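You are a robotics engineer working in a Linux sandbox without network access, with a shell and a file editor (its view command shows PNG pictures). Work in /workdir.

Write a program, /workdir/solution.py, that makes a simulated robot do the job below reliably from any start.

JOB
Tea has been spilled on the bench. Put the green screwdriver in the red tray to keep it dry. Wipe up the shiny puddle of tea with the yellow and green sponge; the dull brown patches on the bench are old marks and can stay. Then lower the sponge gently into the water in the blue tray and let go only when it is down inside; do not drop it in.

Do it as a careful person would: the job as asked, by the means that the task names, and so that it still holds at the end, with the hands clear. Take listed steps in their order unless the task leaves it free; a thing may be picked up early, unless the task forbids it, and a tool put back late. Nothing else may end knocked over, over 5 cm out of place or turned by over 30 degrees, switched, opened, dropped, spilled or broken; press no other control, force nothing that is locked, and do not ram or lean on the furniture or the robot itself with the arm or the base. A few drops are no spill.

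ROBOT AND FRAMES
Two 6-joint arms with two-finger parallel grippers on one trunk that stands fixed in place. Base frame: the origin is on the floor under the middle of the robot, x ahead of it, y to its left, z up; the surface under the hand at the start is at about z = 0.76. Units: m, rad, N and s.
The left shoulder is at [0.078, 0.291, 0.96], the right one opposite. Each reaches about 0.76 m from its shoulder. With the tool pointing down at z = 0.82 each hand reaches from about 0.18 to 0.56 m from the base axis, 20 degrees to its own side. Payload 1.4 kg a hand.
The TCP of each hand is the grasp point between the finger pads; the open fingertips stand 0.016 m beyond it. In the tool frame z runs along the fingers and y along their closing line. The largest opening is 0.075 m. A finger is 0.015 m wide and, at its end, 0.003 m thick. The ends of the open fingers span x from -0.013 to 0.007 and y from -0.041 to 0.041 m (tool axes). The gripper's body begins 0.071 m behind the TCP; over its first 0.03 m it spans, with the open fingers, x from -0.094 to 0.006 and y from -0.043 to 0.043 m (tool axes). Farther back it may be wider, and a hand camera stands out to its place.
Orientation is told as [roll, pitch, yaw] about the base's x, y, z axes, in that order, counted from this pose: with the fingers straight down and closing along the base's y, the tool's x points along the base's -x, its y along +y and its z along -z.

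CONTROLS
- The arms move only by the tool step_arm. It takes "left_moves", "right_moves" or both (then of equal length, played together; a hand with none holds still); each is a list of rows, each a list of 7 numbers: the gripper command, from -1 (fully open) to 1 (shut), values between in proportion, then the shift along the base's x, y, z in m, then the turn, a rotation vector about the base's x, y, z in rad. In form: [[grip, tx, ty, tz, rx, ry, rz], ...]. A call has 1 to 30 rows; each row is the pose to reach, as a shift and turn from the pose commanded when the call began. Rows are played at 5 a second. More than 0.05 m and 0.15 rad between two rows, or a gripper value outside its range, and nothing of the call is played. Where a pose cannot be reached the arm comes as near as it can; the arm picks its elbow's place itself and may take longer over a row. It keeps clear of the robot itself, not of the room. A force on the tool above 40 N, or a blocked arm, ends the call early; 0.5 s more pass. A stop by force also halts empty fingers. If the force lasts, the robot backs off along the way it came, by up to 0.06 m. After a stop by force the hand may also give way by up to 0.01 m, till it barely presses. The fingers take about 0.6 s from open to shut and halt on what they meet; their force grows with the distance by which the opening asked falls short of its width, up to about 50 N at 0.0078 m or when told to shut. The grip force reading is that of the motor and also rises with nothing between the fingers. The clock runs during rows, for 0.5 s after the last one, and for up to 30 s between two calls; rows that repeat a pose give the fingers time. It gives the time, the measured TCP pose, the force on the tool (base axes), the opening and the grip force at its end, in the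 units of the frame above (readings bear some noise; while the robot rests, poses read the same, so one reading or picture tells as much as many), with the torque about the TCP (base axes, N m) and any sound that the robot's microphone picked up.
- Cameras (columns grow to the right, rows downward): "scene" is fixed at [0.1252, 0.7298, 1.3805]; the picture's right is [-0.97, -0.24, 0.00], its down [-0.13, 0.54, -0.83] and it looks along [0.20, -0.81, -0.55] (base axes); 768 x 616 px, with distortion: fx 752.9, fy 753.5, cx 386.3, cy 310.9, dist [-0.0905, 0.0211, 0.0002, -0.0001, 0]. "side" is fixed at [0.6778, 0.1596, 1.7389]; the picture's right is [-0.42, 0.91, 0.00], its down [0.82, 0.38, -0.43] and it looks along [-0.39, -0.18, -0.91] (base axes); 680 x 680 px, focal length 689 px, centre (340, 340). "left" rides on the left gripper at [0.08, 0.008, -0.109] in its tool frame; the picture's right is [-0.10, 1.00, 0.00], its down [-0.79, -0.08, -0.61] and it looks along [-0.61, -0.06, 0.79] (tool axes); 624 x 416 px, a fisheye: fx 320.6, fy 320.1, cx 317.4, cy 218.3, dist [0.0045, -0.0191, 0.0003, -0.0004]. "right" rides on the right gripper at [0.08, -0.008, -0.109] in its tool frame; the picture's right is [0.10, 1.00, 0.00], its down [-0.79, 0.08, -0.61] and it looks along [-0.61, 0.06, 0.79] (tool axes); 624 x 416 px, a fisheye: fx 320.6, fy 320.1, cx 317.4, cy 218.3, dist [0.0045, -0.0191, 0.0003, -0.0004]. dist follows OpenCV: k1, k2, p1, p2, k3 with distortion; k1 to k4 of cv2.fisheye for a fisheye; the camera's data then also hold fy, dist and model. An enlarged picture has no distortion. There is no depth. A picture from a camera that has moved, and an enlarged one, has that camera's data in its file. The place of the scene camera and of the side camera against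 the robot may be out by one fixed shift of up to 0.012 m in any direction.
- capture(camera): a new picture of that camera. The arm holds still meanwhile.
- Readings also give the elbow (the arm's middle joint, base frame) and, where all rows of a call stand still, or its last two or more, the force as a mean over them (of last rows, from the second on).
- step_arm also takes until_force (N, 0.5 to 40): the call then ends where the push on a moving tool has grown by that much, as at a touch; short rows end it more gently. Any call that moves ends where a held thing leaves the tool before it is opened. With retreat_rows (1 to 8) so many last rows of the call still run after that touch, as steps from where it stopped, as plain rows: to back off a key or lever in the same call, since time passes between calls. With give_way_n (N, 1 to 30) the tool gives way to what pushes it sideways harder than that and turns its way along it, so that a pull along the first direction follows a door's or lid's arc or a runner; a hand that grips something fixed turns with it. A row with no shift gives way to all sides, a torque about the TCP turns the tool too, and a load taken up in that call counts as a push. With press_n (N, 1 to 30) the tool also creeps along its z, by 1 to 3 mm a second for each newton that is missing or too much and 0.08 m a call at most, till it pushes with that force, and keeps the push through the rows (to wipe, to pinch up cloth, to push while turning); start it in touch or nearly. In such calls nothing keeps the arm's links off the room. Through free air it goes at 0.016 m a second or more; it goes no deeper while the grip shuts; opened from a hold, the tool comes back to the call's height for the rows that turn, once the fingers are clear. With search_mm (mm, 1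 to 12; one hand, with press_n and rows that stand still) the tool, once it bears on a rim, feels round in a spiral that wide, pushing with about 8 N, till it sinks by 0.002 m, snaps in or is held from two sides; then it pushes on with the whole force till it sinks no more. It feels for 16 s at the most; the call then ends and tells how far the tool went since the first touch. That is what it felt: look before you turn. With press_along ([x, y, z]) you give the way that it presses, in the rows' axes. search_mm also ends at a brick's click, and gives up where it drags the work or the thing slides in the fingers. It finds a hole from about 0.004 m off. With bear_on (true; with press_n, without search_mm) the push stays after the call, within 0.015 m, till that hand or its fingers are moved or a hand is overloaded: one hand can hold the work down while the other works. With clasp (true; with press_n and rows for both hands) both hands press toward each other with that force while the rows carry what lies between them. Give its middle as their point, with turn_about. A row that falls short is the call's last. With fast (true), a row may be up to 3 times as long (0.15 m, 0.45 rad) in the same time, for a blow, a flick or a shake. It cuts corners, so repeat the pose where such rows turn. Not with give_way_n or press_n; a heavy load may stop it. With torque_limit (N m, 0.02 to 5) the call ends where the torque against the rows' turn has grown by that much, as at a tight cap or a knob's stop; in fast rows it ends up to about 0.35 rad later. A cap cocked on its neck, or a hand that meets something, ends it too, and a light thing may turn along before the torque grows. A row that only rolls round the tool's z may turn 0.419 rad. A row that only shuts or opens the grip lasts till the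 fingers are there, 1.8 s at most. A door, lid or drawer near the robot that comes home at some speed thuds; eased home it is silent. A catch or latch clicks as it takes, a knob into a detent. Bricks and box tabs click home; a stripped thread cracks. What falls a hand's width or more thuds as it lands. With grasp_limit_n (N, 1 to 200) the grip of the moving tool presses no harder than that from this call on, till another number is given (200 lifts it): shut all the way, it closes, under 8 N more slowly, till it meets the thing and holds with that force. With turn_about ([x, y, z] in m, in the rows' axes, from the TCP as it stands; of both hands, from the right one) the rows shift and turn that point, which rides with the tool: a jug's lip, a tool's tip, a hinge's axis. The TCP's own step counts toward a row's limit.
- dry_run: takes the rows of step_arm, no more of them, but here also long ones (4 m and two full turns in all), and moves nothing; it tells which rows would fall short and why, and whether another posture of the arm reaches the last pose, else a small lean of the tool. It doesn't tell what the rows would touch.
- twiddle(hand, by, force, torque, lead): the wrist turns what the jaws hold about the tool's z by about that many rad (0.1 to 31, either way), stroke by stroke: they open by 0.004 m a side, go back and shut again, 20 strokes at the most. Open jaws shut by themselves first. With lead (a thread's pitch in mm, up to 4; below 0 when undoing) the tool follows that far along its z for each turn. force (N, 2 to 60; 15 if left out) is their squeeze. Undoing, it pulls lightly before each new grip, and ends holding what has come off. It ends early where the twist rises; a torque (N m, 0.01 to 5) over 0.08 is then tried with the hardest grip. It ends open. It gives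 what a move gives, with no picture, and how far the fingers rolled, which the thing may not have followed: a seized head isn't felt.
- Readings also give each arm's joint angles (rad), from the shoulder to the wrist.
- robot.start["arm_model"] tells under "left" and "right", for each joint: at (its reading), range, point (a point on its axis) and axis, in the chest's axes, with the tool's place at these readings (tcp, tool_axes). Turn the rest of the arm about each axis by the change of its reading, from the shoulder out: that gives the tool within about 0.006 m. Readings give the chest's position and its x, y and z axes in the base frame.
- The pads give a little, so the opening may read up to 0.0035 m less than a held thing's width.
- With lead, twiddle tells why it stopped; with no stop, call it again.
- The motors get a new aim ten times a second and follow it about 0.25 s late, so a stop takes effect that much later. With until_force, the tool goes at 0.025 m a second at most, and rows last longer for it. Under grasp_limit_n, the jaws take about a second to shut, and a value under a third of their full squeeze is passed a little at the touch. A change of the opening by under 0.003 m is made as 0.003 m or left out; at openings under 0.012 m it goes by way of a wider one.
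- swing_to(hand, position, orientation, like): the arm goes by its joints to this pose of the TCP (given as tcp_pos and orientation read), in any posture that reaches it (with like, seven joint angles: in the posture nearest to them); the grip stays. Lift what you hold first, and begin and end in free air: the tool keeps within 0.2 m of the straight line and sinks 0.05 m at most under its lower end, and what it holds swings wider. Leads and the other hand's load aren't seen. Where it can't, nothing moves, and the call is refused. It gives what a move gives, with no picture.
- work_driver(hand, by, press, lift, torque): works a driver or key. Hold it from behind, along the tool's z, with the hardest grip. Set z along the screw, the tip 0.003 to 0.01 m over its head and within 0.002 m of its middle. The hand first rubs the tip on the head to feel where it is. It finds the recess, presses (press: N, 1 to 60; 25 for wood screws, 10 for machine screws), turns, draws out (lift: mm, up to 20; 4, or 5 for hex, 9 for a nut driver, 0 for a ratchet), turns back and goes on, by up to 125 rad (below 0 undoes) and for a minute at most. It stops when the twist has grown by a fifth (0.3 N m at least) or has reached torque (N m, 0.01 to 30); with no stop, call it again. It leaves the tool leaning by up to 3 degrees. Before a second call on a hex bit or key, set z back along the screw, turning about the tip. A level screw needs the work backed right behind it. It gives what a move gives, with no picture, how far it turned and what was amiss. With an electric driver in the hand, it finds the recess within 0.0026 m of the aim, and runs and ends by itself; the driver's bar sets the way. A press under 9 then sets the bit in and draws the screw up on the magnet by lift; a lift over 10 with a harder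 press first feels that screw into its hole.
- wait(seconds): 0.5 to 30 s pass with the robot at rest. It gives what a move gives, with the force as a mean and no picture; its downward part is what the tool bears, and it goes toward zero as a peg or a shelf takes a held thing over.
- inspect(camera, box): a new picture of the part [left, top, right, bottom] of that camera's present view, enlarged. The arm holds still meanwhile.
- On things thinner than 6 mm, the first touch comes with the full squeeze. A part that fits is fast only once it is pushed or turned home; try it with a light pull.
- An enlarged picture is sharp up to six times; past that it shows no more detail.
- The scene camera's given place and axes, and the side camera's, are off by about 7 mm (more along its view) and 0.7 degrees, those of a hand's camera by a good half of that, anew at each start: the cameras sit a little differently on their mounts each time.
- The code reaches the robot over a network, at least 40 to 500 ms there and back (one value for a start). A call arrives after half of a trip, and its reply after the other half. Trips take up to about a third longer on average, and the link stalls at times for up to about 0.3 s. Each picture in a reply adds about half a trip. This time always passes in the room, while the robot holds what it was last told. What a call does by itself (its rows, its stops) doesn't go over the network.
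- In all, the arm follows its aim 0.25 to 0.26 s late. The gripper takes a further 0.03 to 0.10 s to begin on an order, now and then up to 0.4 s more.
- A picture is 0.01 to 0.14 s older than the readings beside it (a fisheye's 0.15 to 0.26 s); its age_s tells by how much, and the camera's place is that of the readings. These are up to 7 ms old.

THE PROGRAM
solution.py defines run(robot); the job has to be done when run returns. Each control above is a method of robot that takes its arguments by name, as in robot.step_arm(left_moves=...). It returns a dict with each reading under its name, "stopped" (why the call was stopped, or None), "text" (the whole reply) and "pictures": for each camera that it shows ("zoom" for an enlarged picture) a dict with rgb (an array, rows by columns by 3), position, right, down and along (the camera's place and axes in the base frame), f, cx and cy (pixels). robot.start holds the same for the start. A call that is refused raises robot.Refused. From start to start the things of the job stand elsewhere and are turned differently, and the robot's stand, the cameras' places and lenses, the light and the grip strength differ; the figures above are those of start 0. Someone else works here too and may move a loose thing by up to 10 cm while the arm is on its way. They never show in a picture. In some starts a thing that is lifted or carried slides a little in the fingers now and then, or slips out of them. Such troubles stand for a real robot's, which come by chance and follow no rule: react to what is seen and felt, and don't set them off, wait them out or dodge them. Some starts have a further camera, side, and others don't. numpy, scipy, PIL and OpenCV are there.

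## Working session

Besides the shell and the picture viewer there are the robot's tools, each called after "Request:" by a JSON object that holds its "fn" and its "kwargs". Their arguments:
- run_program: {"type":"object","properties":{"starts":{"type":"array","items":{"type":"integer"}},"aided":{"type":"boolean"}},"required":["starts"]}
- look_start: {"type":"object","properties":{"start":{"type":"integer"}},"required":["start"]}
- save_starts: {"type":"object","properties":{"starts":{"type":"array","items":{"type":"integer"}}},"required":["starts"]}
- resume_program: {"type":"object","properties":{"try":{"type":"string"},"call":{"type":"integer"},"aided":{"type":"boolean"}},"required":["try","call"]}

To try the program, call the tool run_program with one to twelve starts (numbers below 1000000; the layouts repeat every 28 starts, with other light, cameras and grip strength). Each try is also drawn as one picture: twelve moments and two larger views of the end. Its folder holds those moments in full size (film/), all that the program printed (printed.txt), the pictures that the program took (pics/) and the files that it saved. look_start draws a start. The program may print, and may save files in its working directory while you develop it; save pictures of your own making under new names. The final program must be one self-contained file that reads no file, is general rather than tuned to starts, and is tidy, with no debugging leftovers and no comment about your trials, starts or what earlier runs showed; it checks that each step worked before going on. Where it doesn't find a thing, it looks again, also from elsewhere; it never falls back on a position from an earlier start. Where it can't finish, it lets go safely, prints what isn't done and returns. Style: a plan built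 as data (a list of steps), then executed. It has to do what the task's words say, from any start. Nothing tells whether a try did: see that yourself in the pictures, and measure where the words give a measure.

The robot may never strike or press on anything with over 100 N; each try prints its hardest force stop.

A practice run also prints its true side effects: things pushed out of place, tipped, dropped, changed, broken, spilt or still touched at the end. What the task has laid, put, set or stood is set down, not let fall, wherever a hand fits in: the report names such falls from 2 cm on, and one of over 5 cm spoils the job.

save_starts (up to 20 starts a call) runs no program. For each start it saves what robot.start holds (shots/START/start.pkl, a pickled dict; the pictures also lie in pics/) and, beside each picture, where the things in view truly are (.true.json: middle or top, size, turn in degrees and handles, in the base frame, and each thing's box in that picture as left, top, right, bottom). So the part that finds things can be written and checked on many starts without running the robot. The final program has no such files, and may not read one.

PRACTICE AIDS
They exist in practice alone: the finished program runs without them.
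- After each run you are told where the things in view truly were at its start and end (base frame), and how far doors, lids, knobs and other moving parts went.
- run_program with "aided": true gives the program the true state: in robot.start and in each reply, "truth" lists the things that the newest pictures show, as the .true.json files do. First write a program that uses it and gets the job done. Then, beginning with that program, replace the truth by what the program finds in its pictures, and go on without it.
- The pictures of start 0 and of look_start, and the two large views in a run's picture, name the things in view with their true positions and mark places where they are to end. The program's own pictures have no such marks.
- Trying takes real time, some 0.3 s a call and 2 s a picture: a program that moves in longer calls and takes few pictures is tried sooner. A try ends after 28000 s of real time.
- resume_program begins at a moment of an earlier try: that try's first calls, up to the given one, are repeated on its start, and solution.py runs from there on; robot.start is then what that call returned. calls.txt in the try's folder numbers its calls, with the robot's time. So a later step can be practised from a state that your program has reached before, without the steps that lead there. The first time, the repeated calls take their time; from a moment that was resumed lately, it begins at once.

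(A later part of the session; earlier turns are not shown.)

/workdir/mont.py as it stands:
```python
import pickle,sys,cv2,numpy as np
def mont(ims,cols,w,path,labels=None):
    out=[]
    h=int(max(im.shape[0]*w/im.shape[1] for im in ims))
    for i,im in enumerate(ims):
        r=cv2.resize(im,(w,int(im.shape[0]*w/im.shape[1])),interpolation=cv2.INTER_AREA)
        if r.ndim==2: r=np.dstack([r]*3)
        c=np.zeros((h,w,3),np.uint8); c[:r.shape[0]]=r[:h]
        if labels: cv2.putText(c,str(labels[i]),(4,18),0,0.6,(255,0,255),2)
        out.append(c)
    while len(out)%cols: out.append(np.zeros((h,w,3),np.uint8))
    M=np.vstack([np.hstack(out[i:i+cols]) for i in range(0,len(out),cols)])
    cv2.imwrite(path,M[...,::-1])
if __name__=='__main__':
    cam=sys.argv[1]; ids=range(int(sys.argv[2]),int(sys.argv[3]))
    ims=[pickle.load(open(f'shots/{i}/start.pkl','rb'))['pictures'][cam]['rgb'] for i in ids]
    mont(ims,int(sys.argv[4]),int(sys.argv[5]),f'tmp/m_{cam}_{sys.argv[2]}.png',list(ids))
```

View /workdir/tmp/m_scene_1.png

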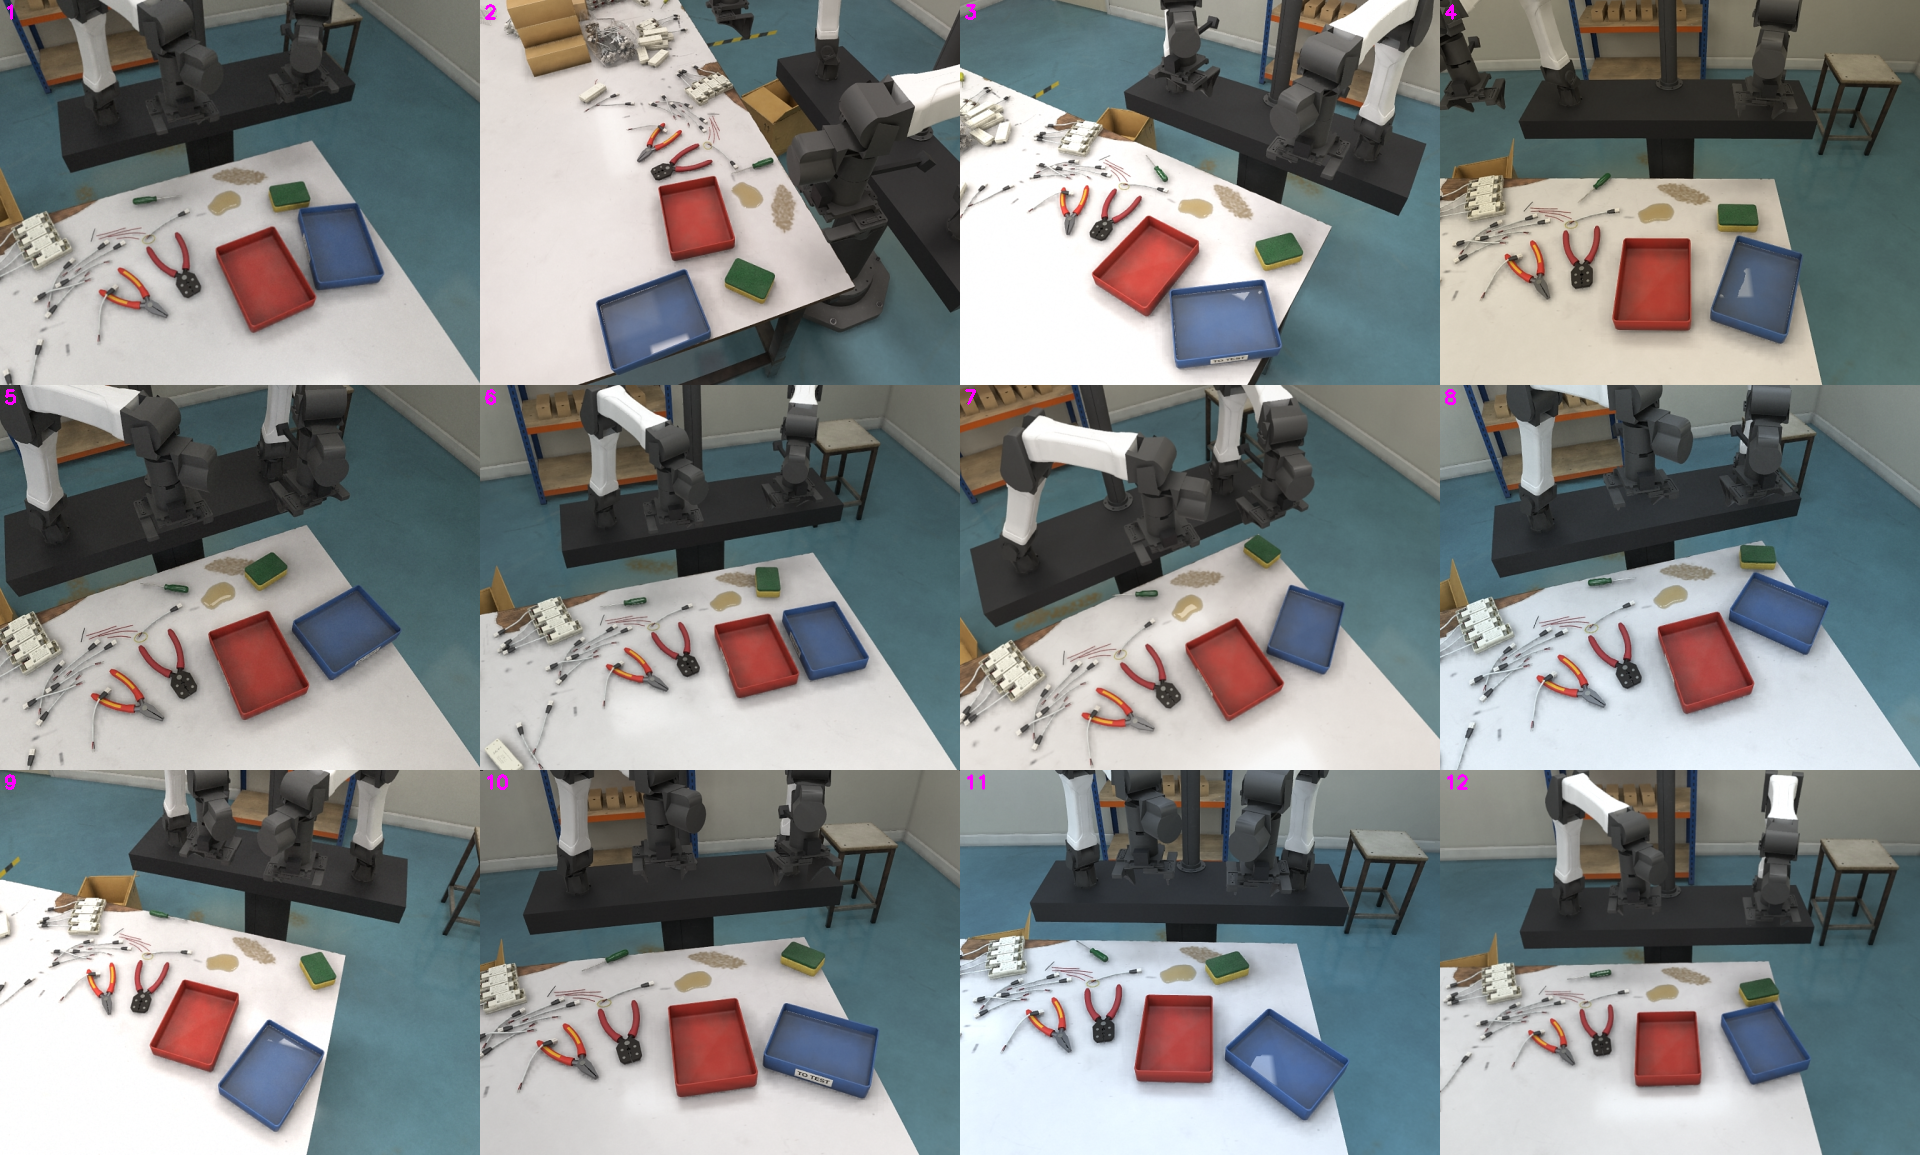

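View /workdir/tmp/m_side_1.png

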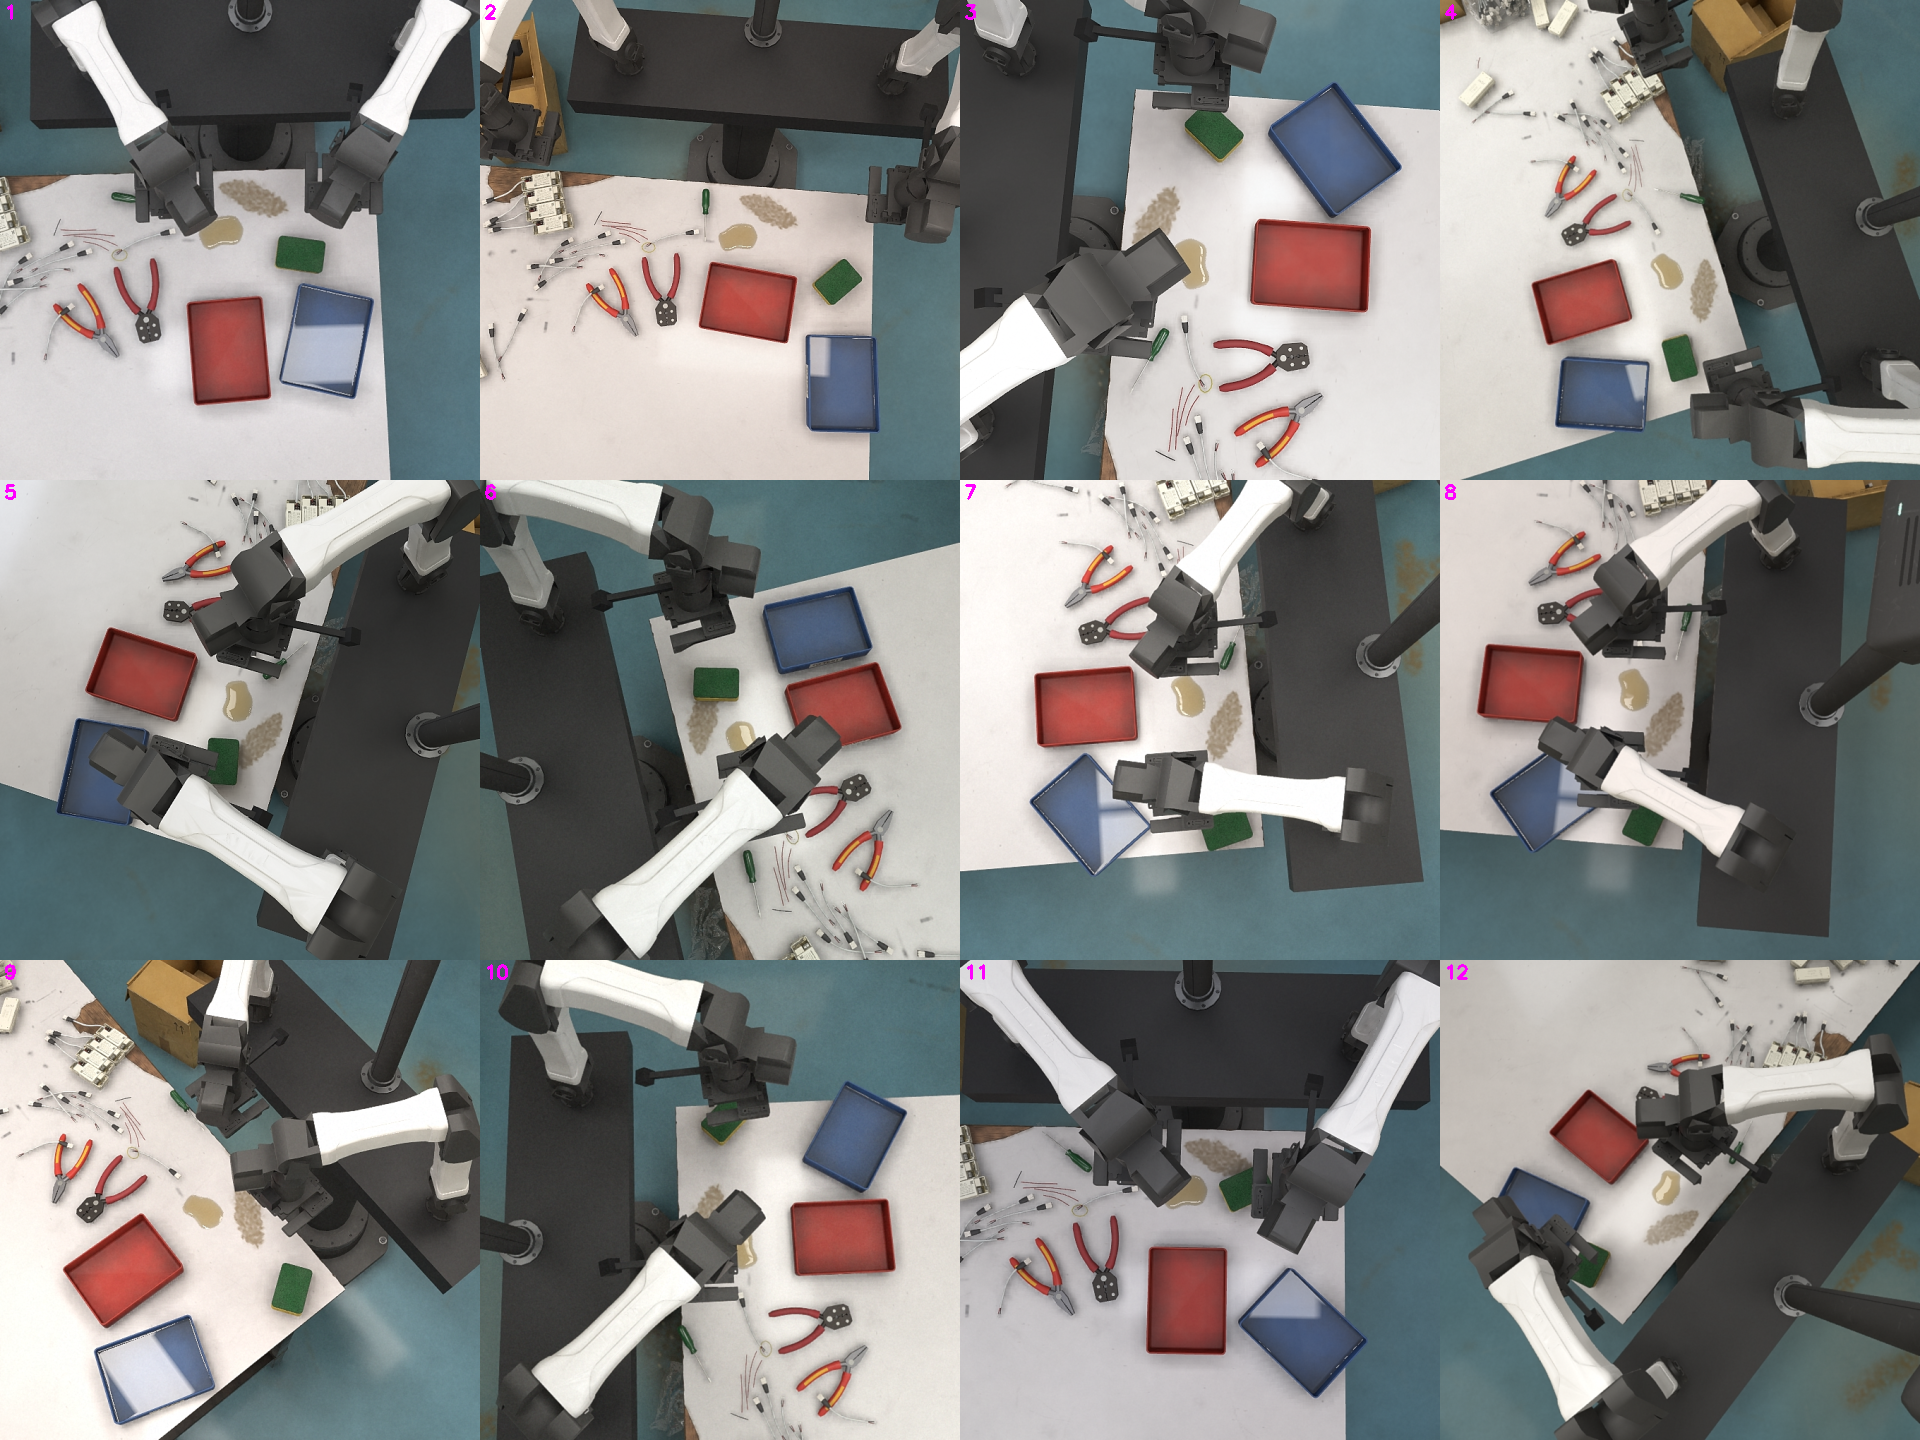

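View /workdir/tmp/m_right_1.png

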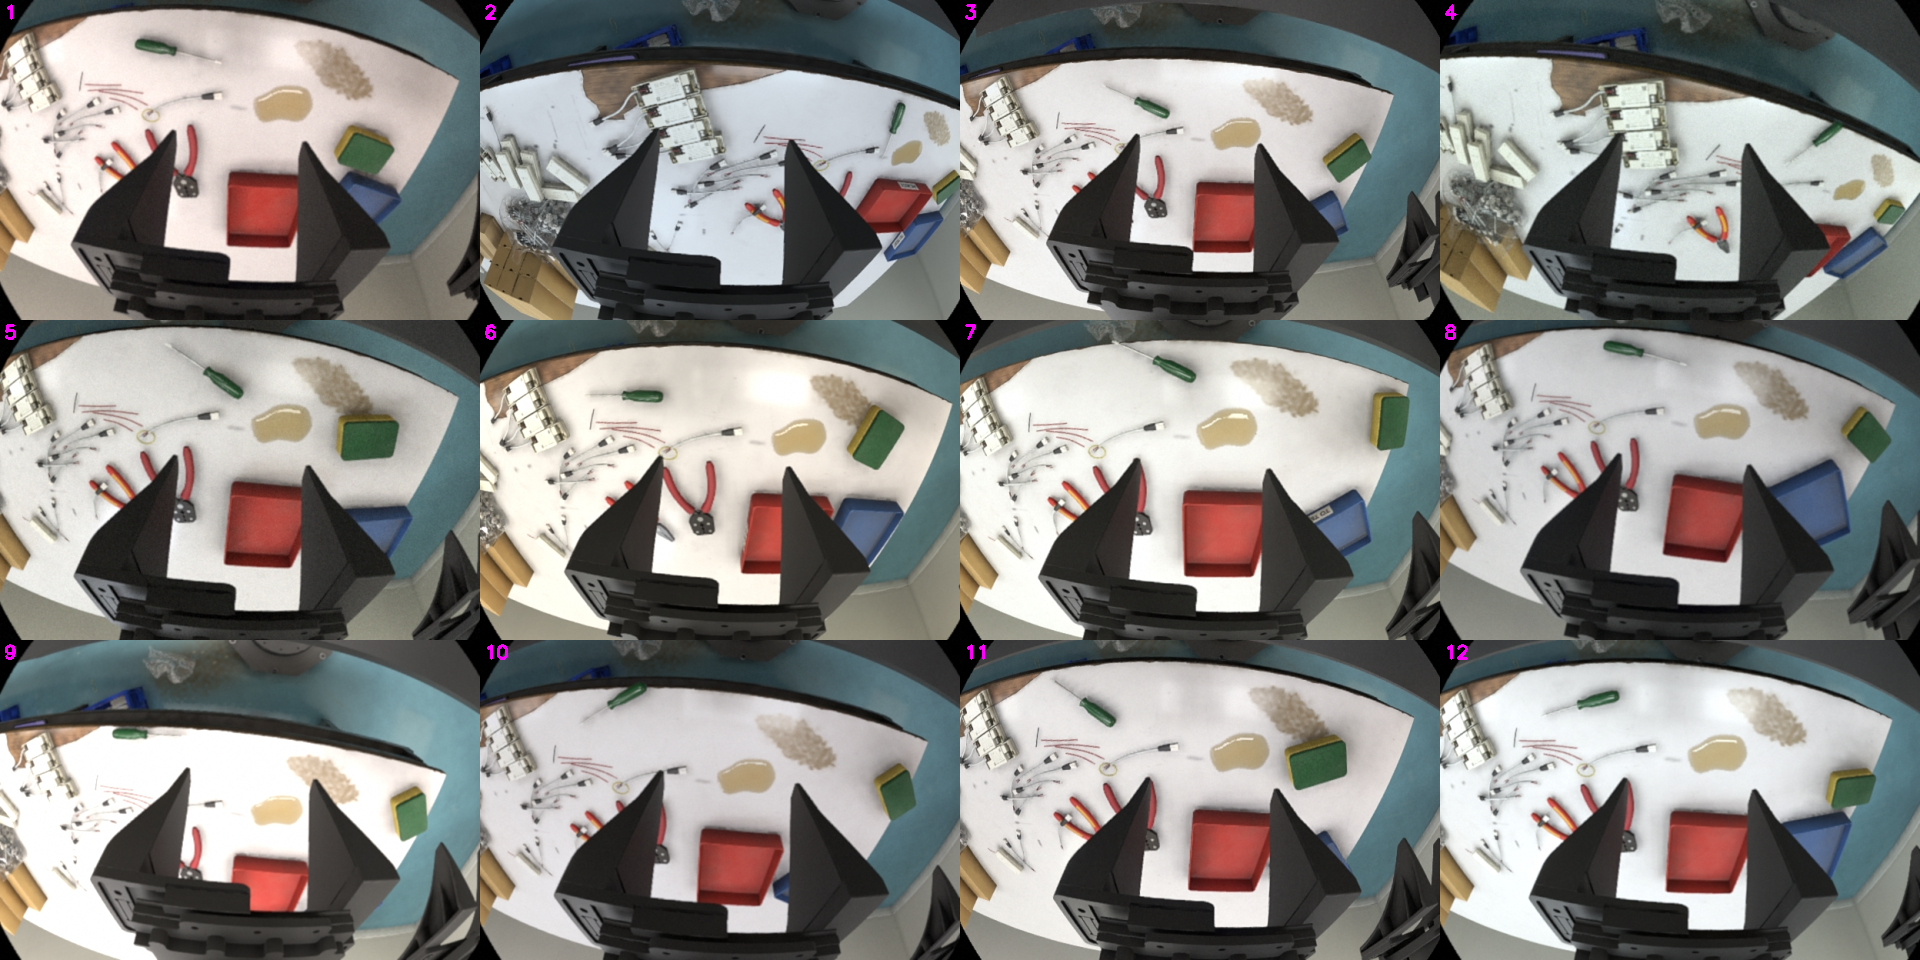

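```bash
cd /workdir; python3 mont.py scene 13 28 4 480; python3 mont.py left 13 28 4 480; python3 - <<'E'
import pickle
for i in range(40):
    s=pickle.load(open(f'shots/{i}/start.pkl','rb'))
    print(i,s['left_tcp_pos'],s['left_orientation'],s['right_tcp_pos'],s['right_orientation'],s['pictures']['scene']['rgb'].shape,round(s['pictures']['scene']['f']),s['pictures']['left']['rgb'].shape,s['pictures']['left']['f'],s['pictures']['left'].get('model'))
E
```

```text
0 [0.296, 0.1521, 0.9914] [-0.011, 0.0, -0.002] [0.2662, -0.0636, 1.0181] [-0.002, -0.005, 0.004] (616, 768, 3) 753 (416, 624, 3) 320.6 fisheye
1 [0.3025, 0.1415, 0.9916] [0.005, -0.003, -0.003] [0.307, -0.1405, 0.9948] [0.006, -0.021, 0.002] (616, 768, 3) 605 (416, 624, 3) 320.6 fisheye
2 [0.3487, 0.2542, 0.9914] [0.003, -0.002, 0.0] [0.2875, -0.4271, 0.9904] [-0.007, -0.001, -0.002] (616, 768, 3) 609 (416, 624, 3) 320.6 fisheye
3 [0.3256, 0.2243, 0.9915] [0.005, -0.004, 0.002] [0.2558, -0.095, 1.0261] [0.003, -0.002, 0.005] (616, 768, 3) 622 (416, 624, 3) 320.6 fisheye
4 [0.3252, 0.2215, 0.992] [0.009, 0.007, 0.0] [0.2803, -0.4369, 0.988] [-0.012, 0.002, -0.003] (616, 768, 3) 593 (416, 624, 3) 320.6 fisheye
5 [0.3204, 0.2287, 0.9907] [-0.007, 0.004, 0.0] [0.27, -0.036, 0.9915] [0.007, 0.0, 0.003] (616, 768, 3) 604 (416, 624, 3) 320.6 fisheye
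6 [0.2926, 0.1601, 0.9914] [-0.003, 0.0, -0.004] [0.3082, -0.1383, 0.9951] [0.007, -0.023, 0.002] (616, 768, 3) 753 (416, 624, 3) 320.6 fisheye
7 [0.314, 0.2401, 0.9909] [0.007, 0.0, 0.0] [0.2717, -0.0003, 0.9921] [0.009, 0.004, 0.001] (616, 768, 3) 588 (416, 624, 3) 320.6 fisheye
8 [0.2869, 0.1722, 0.9913] [0.003, -0.005, -0.002] [0.2625, -0.0678, 1.024] [0.005, 0.003, 0.009] (616, 768, 3) 602 (416, 624, 3) 320.6 fisheye
9 [0.3054, 0.1356, 0.9916] [0.003, -0.005, -0.004] [0.2649, -0.0648, 0.992] [0.014, -0.004, 0.002] (616, 768, 3) 610 (416, 624, 3) 320.6 fisheye
10 [0.3305, 0.2206, 0.9919] [-0.012, -0.012, -0.005] [0.2654, -0.0592, 0.9915] [0.007, 0.004, 0.002] (616, 768, 3) 654 (416, 624, 3) 320.6 fisheye
11 [0.3014, 0.1457, 0.9914] [0.002, -0.007, -0.002] [0.2607, -0.0807, 0.9913] [0.0, -0.004, 0.003] (616, 768, 3) 635 (416, 624, 3) 320.6 fisheye
12 [0.3151, 0.2398, 0.9911] [0.003, -0.007, 0.002] [0.2612, -0.0793, 0.9912] [-0.002, -0.004, 0.002] (616, 768, 3) 753 (416, 624, 3) 320.6 fisheye
13 [0.3196, 0.229, 0.9911] [-0.009, 0.004, -0.002] [0.2693, -0.0517, 0.9917] [0.0, -0.009, 0.002] (616, 768, 3) 753 (416, 624, 3) 320.6 fisheye
14 [0.3097, 0.1209, 0.9922] [-0.012, 0.0, -0.005] [0.2985, -0.1484, 0.9915] [0.009, -0.005, 0.002] (616, 768, 3) 753 (416, 624, 3) 320.6 fisheye
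15 [0.2823, 0.1752, 1.0261] [-0.007, 0.003, -0.002] [0.2668, -0.0527, 0.992] [0.009, 0.003, 0.002] (616, 768, 3) 626 (416, 624, 3) 320.6 fisheye
16 [0.284, 0.276, 0.9905] [0.007, -0.003, 0.0] [0.272, -0.0056, 0.9918] [0.007, 0.002, 0.003] (616, 768, 3) 635 (416, 624, 3) 320.6 fisheye
17 [0.3058, 0.2449, 1.0144] [-0.005, 0.017, 0.0] [0.2667, -0.0503, 0.9913] [0.004, 0.005, 0.005] (616, 768, 3) 638 (416, 624, 3) 320.6 fisheye
18 [0.2832, 0.1755, 1.0281] [-0.011, 0.0, -0.002] [0.2658, -0.0562, 0.9916] [0.007, 0.004, 0.002] (616, 768, 3) 683 (416, 624, 3) 320.6 fisheye
19 [0.3322, 0.251, 1.0272] [-0.009, 0.0, 0.0] [0.2681, -0.0562, 0.9916] [0.0, -0.009, 0.002] (616, 768, 3) 734 (416, 624, 3) 320.6 fisheye
20 [0.3094, 0.1218, 0.9917] [-0.007, 0.002, -0.003] [0.311, -0.1179, 0.9917] [0.009, 0.002, 0.002] (616, 768, 3) 626 (416, 624, 3) 320.6 fisheye
21 [0.3286, 0.2181, 0.9924] [-0.014, -0.012, -0.004] [0.2681, -0.0431, 0.9915] [0.006, 0.003, 0.003] (616, 768, 3) 587 (416, 624, 3) 320.6 fisheye
22 [0.2986, 0.1494, 0.9917] [-0.007, -0.002, 0.0] [0.3109, -0.1237, 0.9916] [-0.002, -0.007, 0.002] (616, 768, 3) 652 (416, 624, 3) 320.6 fisheye
23 [0.3394, 0.254, 0.9911] [-0.005, 0.0, -0.002] [0.2666, -0.0544, 0.9917] [0.007, 0.002, 0.004] (616, 768, 3) 613 (416, 624, 3) 320.6 fisheye
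24 [0.287, 0.1719, 0.9914] [0.002, -0.007, -0.003] [0.2616, -0.0778, 1.0261] [-0.004, -0.002, 0.002] (616, 768, 3) 647 (416, 624, 3) 320.6 fisheye
25 [0.3233, 0.2235, 0.9909] [-0.009, 0.004, 0.0] [0.2654, -0.0584, 0.9918] [0.006, 0.003, 0.002] (616, 768, 3) 681 (416, 624, 3) 320.6 fisheye
26 [0.3016, 0.1437, 0.9915] [0.0, -0.005, -0.003] [0.2514, -0.1088, 1.0289] [0.006, -0.011, 0.0] (616, 768, 3) 681 (416, 624, 3) 320.6 fisheye
27 [0.2793, 0.1833, 1.0174] [0.002, -0.002, 0.0] [0.2632, -0.0754, 0.9918] [0.002, -0.009, 0.001] (616, 768, 3) 588 (416, 624, 3) 320.6 fisheye
28 [0.3215, 0.2302, 0.991] [0.0, -0.005, 0.0] [0.2628, -0.0755, 0.9912] [-0.002, -0.005, 0.003] (616, 768, 3) 587 (416, 624, 3) 320.6 fisheye
29 [0.3076, 0.1263, 0.9915] [-0.005, 0.002, -0.004] [0.3035, -0.1468, 0.9946] [0.005, -0.021, 0.002] (616, 768, 3) 664 (416, 624, 3) 320.6 fisheye
30 [0.2856, 0.1743, 1.0242] [0.005, -0.003, -0.004] [0.2855, -0.4274, 0.9894] [-0.012, 0.002, -0.004] (616, 768, 3) 597 (416, 624, 3) 320.6 fisheye
31 [0.3293, 0.2162, 0.9916] [-0.007, 0.0, 0.0] [0.2568, -0.0891, 1.016] [0.009, 0.003, 0.004] (616, 768, 3) 632 (416, 624, 3) 320.6 fisheye
32 [0.2813, 0.176, 0.9921] [0.002, 0.007, -0.003] [0.2654, -0.0609, 0.9918] [0.011, -0.002, -0.001] (616, 768, 3) 651 (416, 624, 3) 320.6 fisheye
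33 [0.3053, 0.2482, 0.9906] [-0.007, 0.003, 0.0] [0.2709, -0.0267, 0.9916] [0.005, 0.002, 0.003] (616, 768, 3) 642 (416, 624, 3) 320.6 fisheye
34 [0.2973, 0.1477, 0.9917] [-0.01, 0.002, -0.003] [0.265, -0.0684, 0.9916] [0.002, -0.007, 0.003] (616, 768, 3) 609 (416, 624, 3) 320.6 fisheye
35 [0.2854, 0.2707, 1.0282] [-0.007, 0.003, 0.0] [0.2729, -0.0245, 0.9913] [-0.002, -0.009, 0.002] (616, 768, 3) 692 (416, 624, 3) 320.6 fisheye
36 [0.3061, 0.2474, 0.9908] [-0.011, 0.0, 0.0] [0.2677, -0.0487, 0.992] [0.009, 0.002, 0.002] (616, 768, 3) 753 (416, 624, 3) 320.6 fisheye
37 [0.2904, 0.1663, 0.9917] [0.004, -0.007, -0.002] [0.2709, -0.0686, 1.0244] [0.028, -0.039, 0.0] (616, 768, 3) 607 (416, 624, 3) 320.6 fisheye
38 [0.3315, 0.2144, 0.992] [-0.009, 0.003, -0.007] [0.2677, -0.0482, 0.9916] [0.007, 0.004, 0.002] (616, 768, 3) 651 (416, 624, 3) 320.6 fisheye
39 [0.2966, 0.154, 1.0218] [-0.002, -0.003, -0.002] [0.3071, -0.1275, 0.9913] [0.007, 0.0, 0.003] (616, 768, 3) 702 (416, 624, 3) 320.6 fisheye
```

View /workdir/tmp/m_scene_13.png

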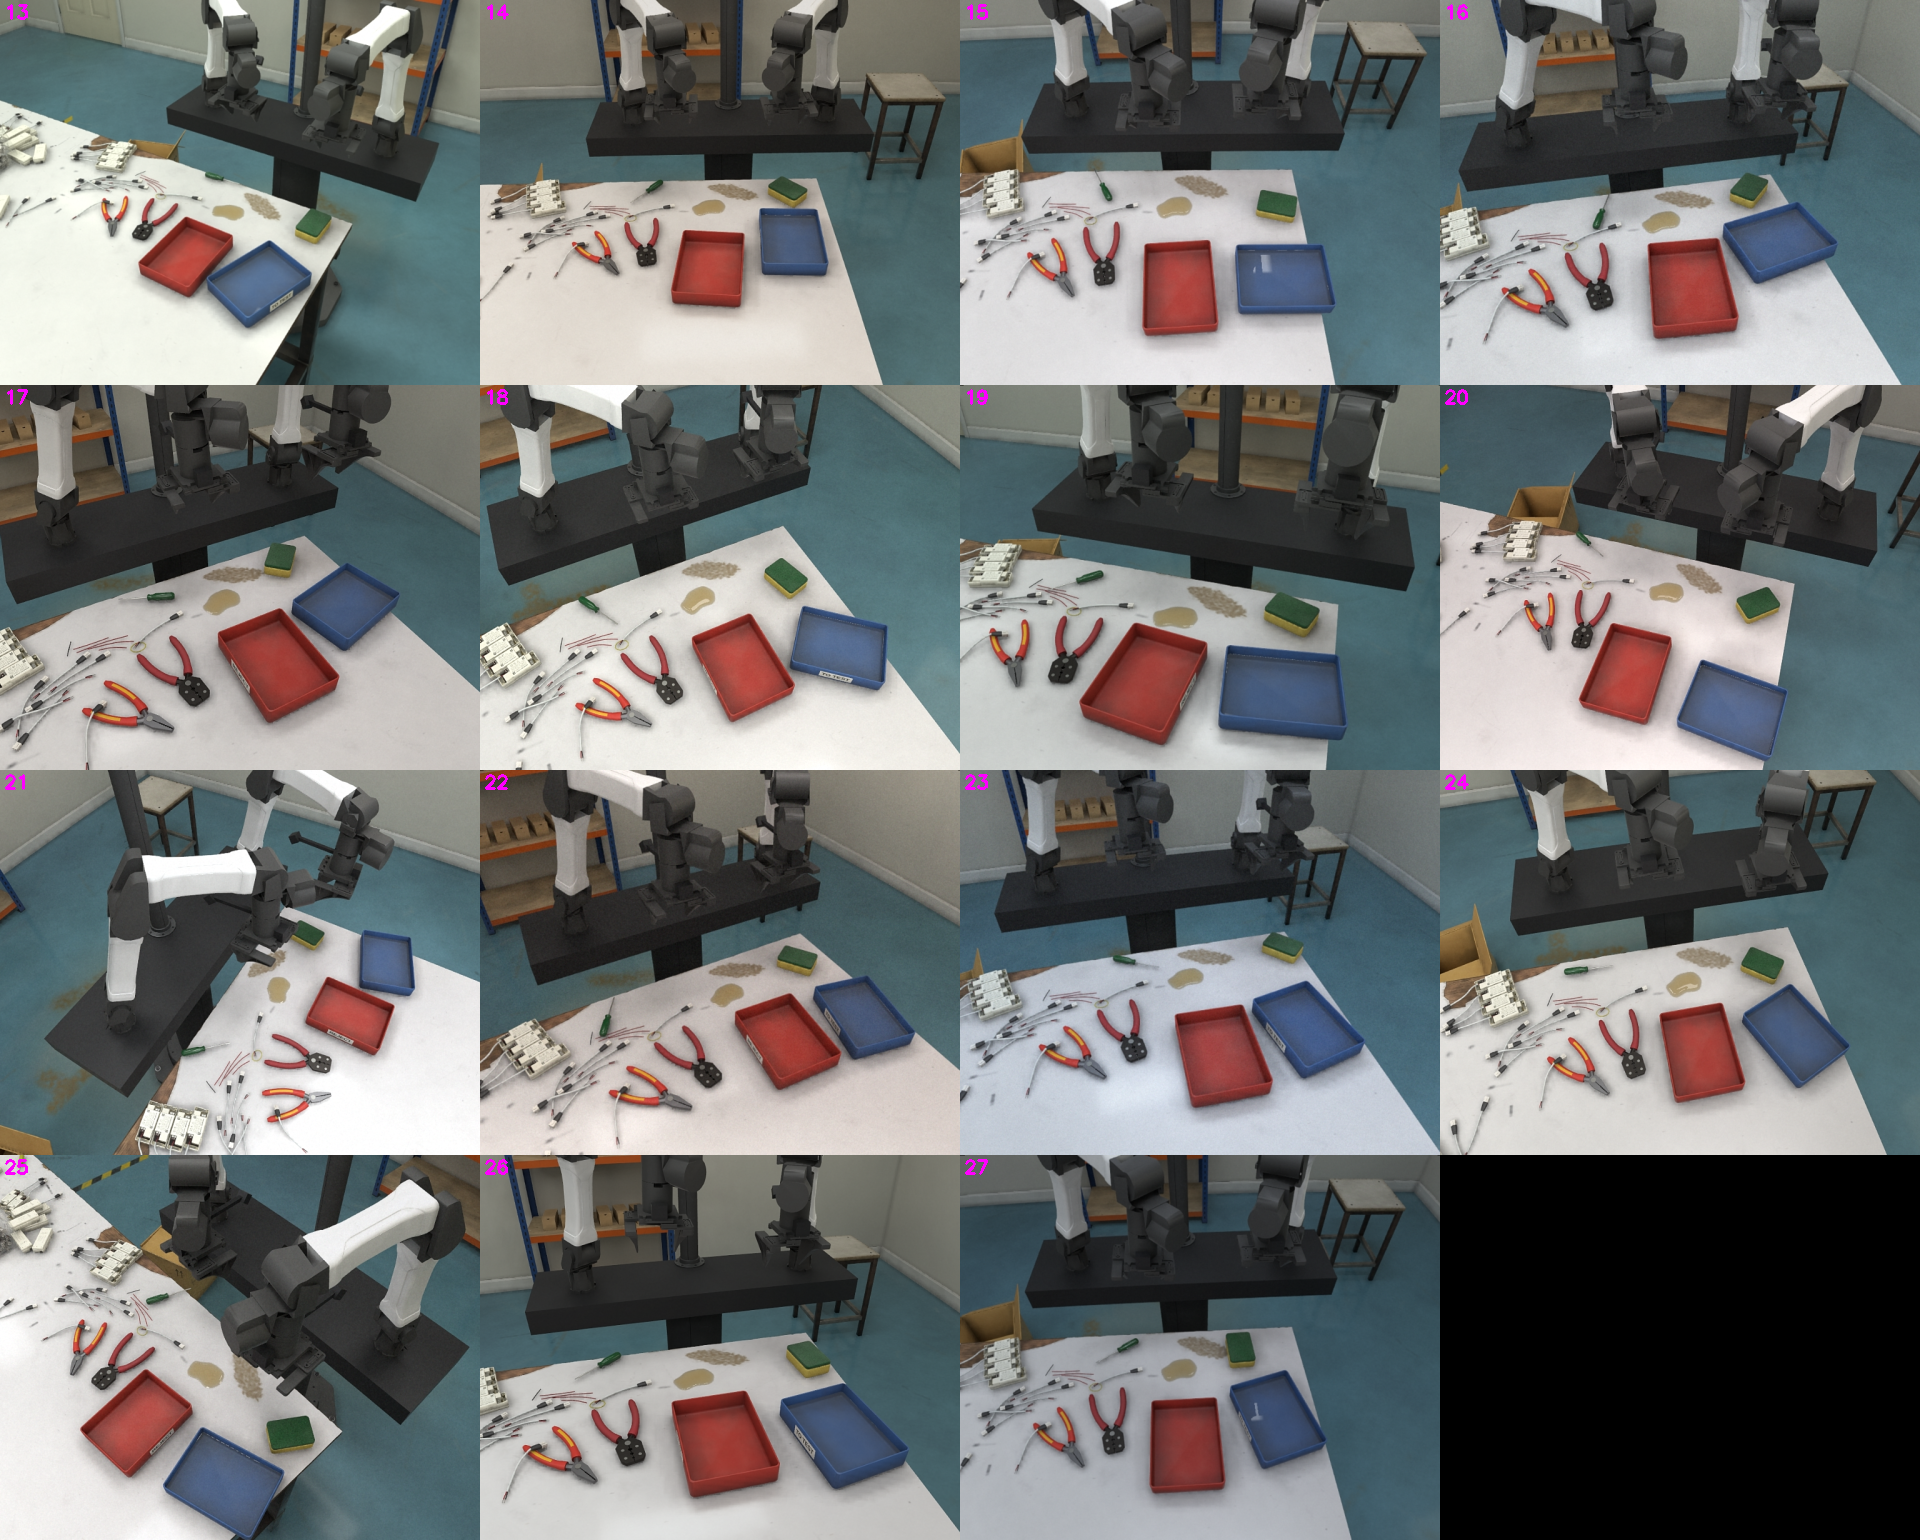

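```bash
cd /workdir; cat > solution.py <<'E'
import numpy as np, pickle, time
from scipy.spatial.transform import Rotation as Rot
LOG=[]
def run(robot):
    print([a for a in dir(robot) if not a.startswith('_')])
    s=robot.start
    print('truth' in s, s.get('truth'))
    cmd={h:[np.array(s[h+'_tcp_pos']),Rot.from_euler('xyz',s[h+'_orientation'])] for h in('left','right')}
    def go(h,p,e=(0,0,0),grip=-1,step=0.03,**k):
        p=np.array(p,float); R=Rot.from_euler('xyz',e)
        d=p-cmd[h][0]; rv=(R*cmd[h][1].inv()).as_rotvec()
        n=int(max(1,np.ceil(np.linalg.norm(d)/step),np.ceil(np.linalg.norm(rv)/0.12)))
        rows=[[grip,*(d*i/n),*(rv*i/n)] for i in range(1,n+1)]
        rows=[[float(x) for x in r] for r in rows]
        r=robot.step_arm(**{h+'_moves':rows},**k)
        cmd[h]=[p,R]
        print(h,'cmd',p,e,'err mm',np.round((np.array(r[h+'_tcp_pos'])-p)*1000,1),r[h+'_orientation'],r[h+'_contact_force'],r['stopped'],list(r.get('pictures',{})),r['t'])
        LOG.append(('go',h,p,e,r))
        return r
    def cap(c):
        r=robot.capture(camera=c); LOG.append(('cap',c,r)); return r
    r=go('right',[0.28,-0.30,0.98]); print(r['text']); print(r.keys())
    r=cap('right'); print(r['text'])
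    for p,e in [([0.35,0.2,1.0],(0,0,0)),([0.35,0.2,0.9],(0,0,0)),([0.45,0.15,0.9],(0,0,0)),([0.45,0.05,0.92],(0,0,0)),([0.35,0.0,0.9],(0,0,0)),([0.35,0.1,0.9],(0,0,0.8)),([0.35,0.1,0.9],(0,0,-0.8)),([0.55,0.15,0.9],(0,-0.4,0)),([0.3,0.35,1.0],(0,0,0))]:
        go('left',p,e); cap('left')
    for p,e in [([0.35,-0.2,1.0],(0,0,0)),([0.35,-0.1,0.9],(0,0,0)),([0.45,-0.05,0.9],(0,0,0)),([0.35,0.0,0.92],(0,0,0)),([0.35,-0.1,0.9],(0,0,1.2)),([0.35,-0.1,0.9],(0,0,-0.8)),([0.55,-0.05,0.9],(0,-0.4,0.4))]:
        go('right',p,e); cap('right')
    r=robot.dry_run(right_moves=[[-1,0.2,0,-0.1,0,0,0],[-1,0.3,0,-0.1,0,0,0]]); print(r.keys()); print(r['text'])
    r=robot.step_arm(right_moves=[[1,0,0,0,0,0,0]]*3); print(r['text']); cap('right'); cap('scene'); cap('side')
    r=robot.inspect(camera='scene',box=[300,300,460,460]); LOG.append(('ins','scene',r)); print(r['text'],{k:v for k,v in r['pictures']['zoom'].items() if k!='rgb'},r['pictures']['zoom']['rgb'].shape)
    r=robot.inspect(camera='right',box=[200,50,400,250]); LOG.append(('ins','right',r)); print({k:v for k,v in r['pictures']['zoom'].items() if k!='rgb'},r['pictures']['zoom']['rgb'].shape)
    pickle.dump((s,LOG),open('log.pkl','wb'))
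E
```

```text
(no output)
```

Request:
{"fn": "run_program", "kwargs": {"starts": [0], "aided": true}}

```text
start 0: the program ran to its end; ended at 44 s after 41 calls; force stops 0; side effects: sponge was laid on the spill, not wiped over it; picture: runs/003_start0/film.png
truly, at the start (base frame, m): terminal screwdriver middle [0.257, -0.161, 0.768], turned 83.0 degrees; tray reject top [0.637, -0.02, 0.763], turned -5.0 degrees; sponge middle [0.304, 0.175, 0.776]; TO TEST tray middle [0.488, 0.185, 0.78], turned 179.0 degrees; lead plug middle [0.328, -0.131, 0.764], turned to 0.0 degrees (shut 0.0, open 75.0); lead cable middle [0.341, -0.182, 0.763], turned to -0.0 degrees (shut 0.0, open 75.0); output lead middle [0.358, -0.217, 0.763], turned -141.0 degrees; rubber band middle [0.371, -0.229, 0.761], turned -90.0 degrees; crimping pliers middle [0.467, -0.17, 0.766], turned 12.0 degrees; wire offcut middle [0.341, -0.276, 0.761], turned -90.0 degrees; wire offcut middle [0.352, -0.276, 0.761], turned -90.0 degrees; wire offcut middle [0.329, -0.291, 0.761], turned -90.0 degrees; crimping pliers handle middle [0.471, -0.198, 0.766], turned to 0.0 degrees (shut 0.0, open 32.0); wire offcut middle [0.317, -0.312, 0.761], turned -90.0 degrees; lead plug middle [0.365, -0.3, 0.764], turned to -0.1 degrees (shut 0.0, open 75.0); lead plug middle [0.351, -0.337, 0.764], turned to -0.1 degrees (shut 0.0, open 75.0)
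truly, at the end (base frame, m): terminal screwdriver middle [0.257, -0.161, 0.768], turned 83.0 degrees; tray reject top [0.637, -0.02, 0.763], turned -5.0 degrees; sponge middle [0.304, 0.175, 0.776]; TO TEST tray middle [0.488, 0.185, 0.78], turned 179.0 degrees; REJECT tray middle [0.637, -0.02, 0.78], turned -5.0 degrees; crimping pliers middle [0.467, -0.17, 0.766], turned 12.0 degrees; crimping pliers handle middle [0.471, -0.198, 0.766], turned to 0.0 degrees (shut 0.0, open 32.0); flat nose pliers middle [0.503, -0.271, 0.766], turned 39.0 degrees; lead plug middle [0.328, -0.131, 0.764], turned to 0.0 degrees (shut 0.0, open 75.0); lead cable middle [0.341, -0.182, 0.763], turned to -0.0 degrees (shut 0.0, open 75.0); rubber band middle [0.371, -0.229, 0.761], turned -90.0 degrees; output lead middle [0.358, -0.217, 0.763], turned -141.0 degrees; flat nose pliers handle middle [0.512, -0.31, 0.766], turned to -0.0 degrees (shut 0.0, open 32.0); lead plug middle [0.481, -0.334, 0.772], turned to -0.8 degrees (shut 0.0, open 75.0); wire offcut middle [0.352, -0.276, 0.761], turned -90.0 degrees; wire offcut middle [0.341, -0.276, 0.761], turned -90.0 degrees
truly, parts that move: lead plug turns from 0 (shut) to 75 (open) degrees: 0 at the start, 0 to 0 on the way, 0 at the end; lead cable turns from 0 (shut) to 75 (open) degrees: -0 at the start, -0 to -0 on the way, -0 at the end; crimping pliers handle turns from 0 (shut) to 32 (open) degrees: 0 at the start, 0 to 0 on the way, 0 at the end; lead plug turns from 0 (shut) to 75 (open) degrees: -0.1 at the start, -0.1 to -0.1 on the way, -0.1 at the end; lead plug turns from 0 (shut) to 75 (open) degrees: -0.1 at the start, -0.1 to -0.1 on the way, -0.1 at the end; lead cable turns from 0 (shut) to 75 (open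) degrees: -0.1 at the start, -0.1 to -0.1 on the way, -0.1 at the end; lead cable turns from 0 (shut) to 75 (open) degrees: -0.1 at the start, -0.1 to -0.1 on the way, -0.1 at the end; lead cable turns from 0 (shut) to 75 (open) degrees: -0 at the start, -0 to -0 on the way, -0 at the end
] [5.6, -0.7, 2.1] None [] 22.9
right cmd [ 0.35 -0.2   1.  ] (0, 0, 0) err mm [-0.1 -1.5 -0.3] [-0.003, -0.009, 0.003] [-7.2, -3.5, -3.7] None [] 24.9
right cmd [ 0.35 -0.1   0.9 ] (0, 0, 0) err mm [ 3.2 -2.2  5. ] [0.004, -0.014, 0.003] [0.1, -0.3, 2.1] None [] 26.9
right cmd [ 0.45 -0.05  0.9 ] (0, 0, 0) err mm [1.2 1.9 0.1] [0.011, -0.021, 0.0] [-11.7, -5.7, -3.6] None [] 28.6
right cmd [0.35 0.   0.92] (0, 0, 0) err mm [-0.5 -2.2 -3.9] [-0.01, 0.009, 0.003] [6.3, 5.6, 0.5] None [] 30.4
right cmd [ 0.35 -0.1   0.9 ] (0, 0, 1.2) err mm [-1.1  0.  -2.3] [0.0, 0.007, 1.199] [5.0, 4.4, 1.4] None [] 33.3
right cmd [ 0.35 -0.1   0.9 ] (0, 0, -0.8) err mm [-0.2  0.4 -1.9] [-0.012, 0.005, -0.792] [4.1, 2.6, 0.0] None [] 37.7
right cmd [ 0.55 -0.05  0.9 ] (0, -0.4, 0.4) err mm [-1.4  1.1  5.4] [-0.002, -0.414, 0.394] [-4.6, -1.9, -1.0] None [] 40.9
dict_keys(['stopped', 'text', 'right hand would fall short', 'truth', 'pictures'])
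right hand would fall short: row 1, 2 (row 1: the arm can't take that pose from this posture; short by 0.21 m and 0.0 rad; no clear posture reaches the last pose from here)
t: 43.0
left_tcp_pos: [0.3013, 0.3671, 0.9949]
left_orientation: [-0.001, -0.007, 0.005]
left_contact_force: [2.0, 0.2, -0.1]
left_mean force: [2.38, 0.04, 0.79]
left_moment: [0.03, -0.04, 0.03]
left_width: 0.075
left_grasp_force: 0.0
left_joint angles: [-0.234, 0.075, 0.0, 1.688, 1.372, 1.567, -0.229]
left_elbow: [0.0989, 0.309, 1.223]
right_tcp_pos: [0.5494, -0.0493, 0.9036]
right_orientation: [-0.005, -0.407, 0.401]
right_contact_force: [2.9, 0.6, 1.2]
right_mean force: [-1.86, -0.4, -0.04]
right_moment: [0.01, 0.0, -0.09]
right_width: 0.0
right_grasp_force: 34.1
right_joint angles: [0.478, 1.04, 0.0, 0.578, 1.117, 1.606, 0.072]
right_elbow: [0.2798, -0.1859, 1.093]
right joints allow a turn about the tool's z of: [1.92, -2.094]
chest position: [-0.0, -0.0001, 0.9599]
chest axes: [[1.0, 0.0, 0.0], [0.0, 1.0, 0.0], [0.0, 0.0, 1.0]]
3.83 times; it has an f, cx and cy of its own {'position': array([0.1252, 0.7298, 1.3805]), 'right': array([-0.9712, -0.2381,  0.    ]), 'down': array([-0.1315,  0.5362, -0.8338]), 'along': array([ 0.1985, -0.8098, -0.5521]), 'f': 2880.6, 'cx': 408.2, 'cy': 41.8, 'age_s': 0.035} (614, 768, 3)
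{'position': array([ 0.4453, -0.1033,  0.9725]), 'right': array([-0.4693,  0.882 , -0.043 ]), 'down': array([0.4117, 0.2615, 0.873 ]), 'along': array([ 0.7813,  0.392 , -0.4858]), 'f': 867.5, 'cx': 370.3, 'cy': 532.6, 'age_s': 0.204} (624, 624, 3)
```

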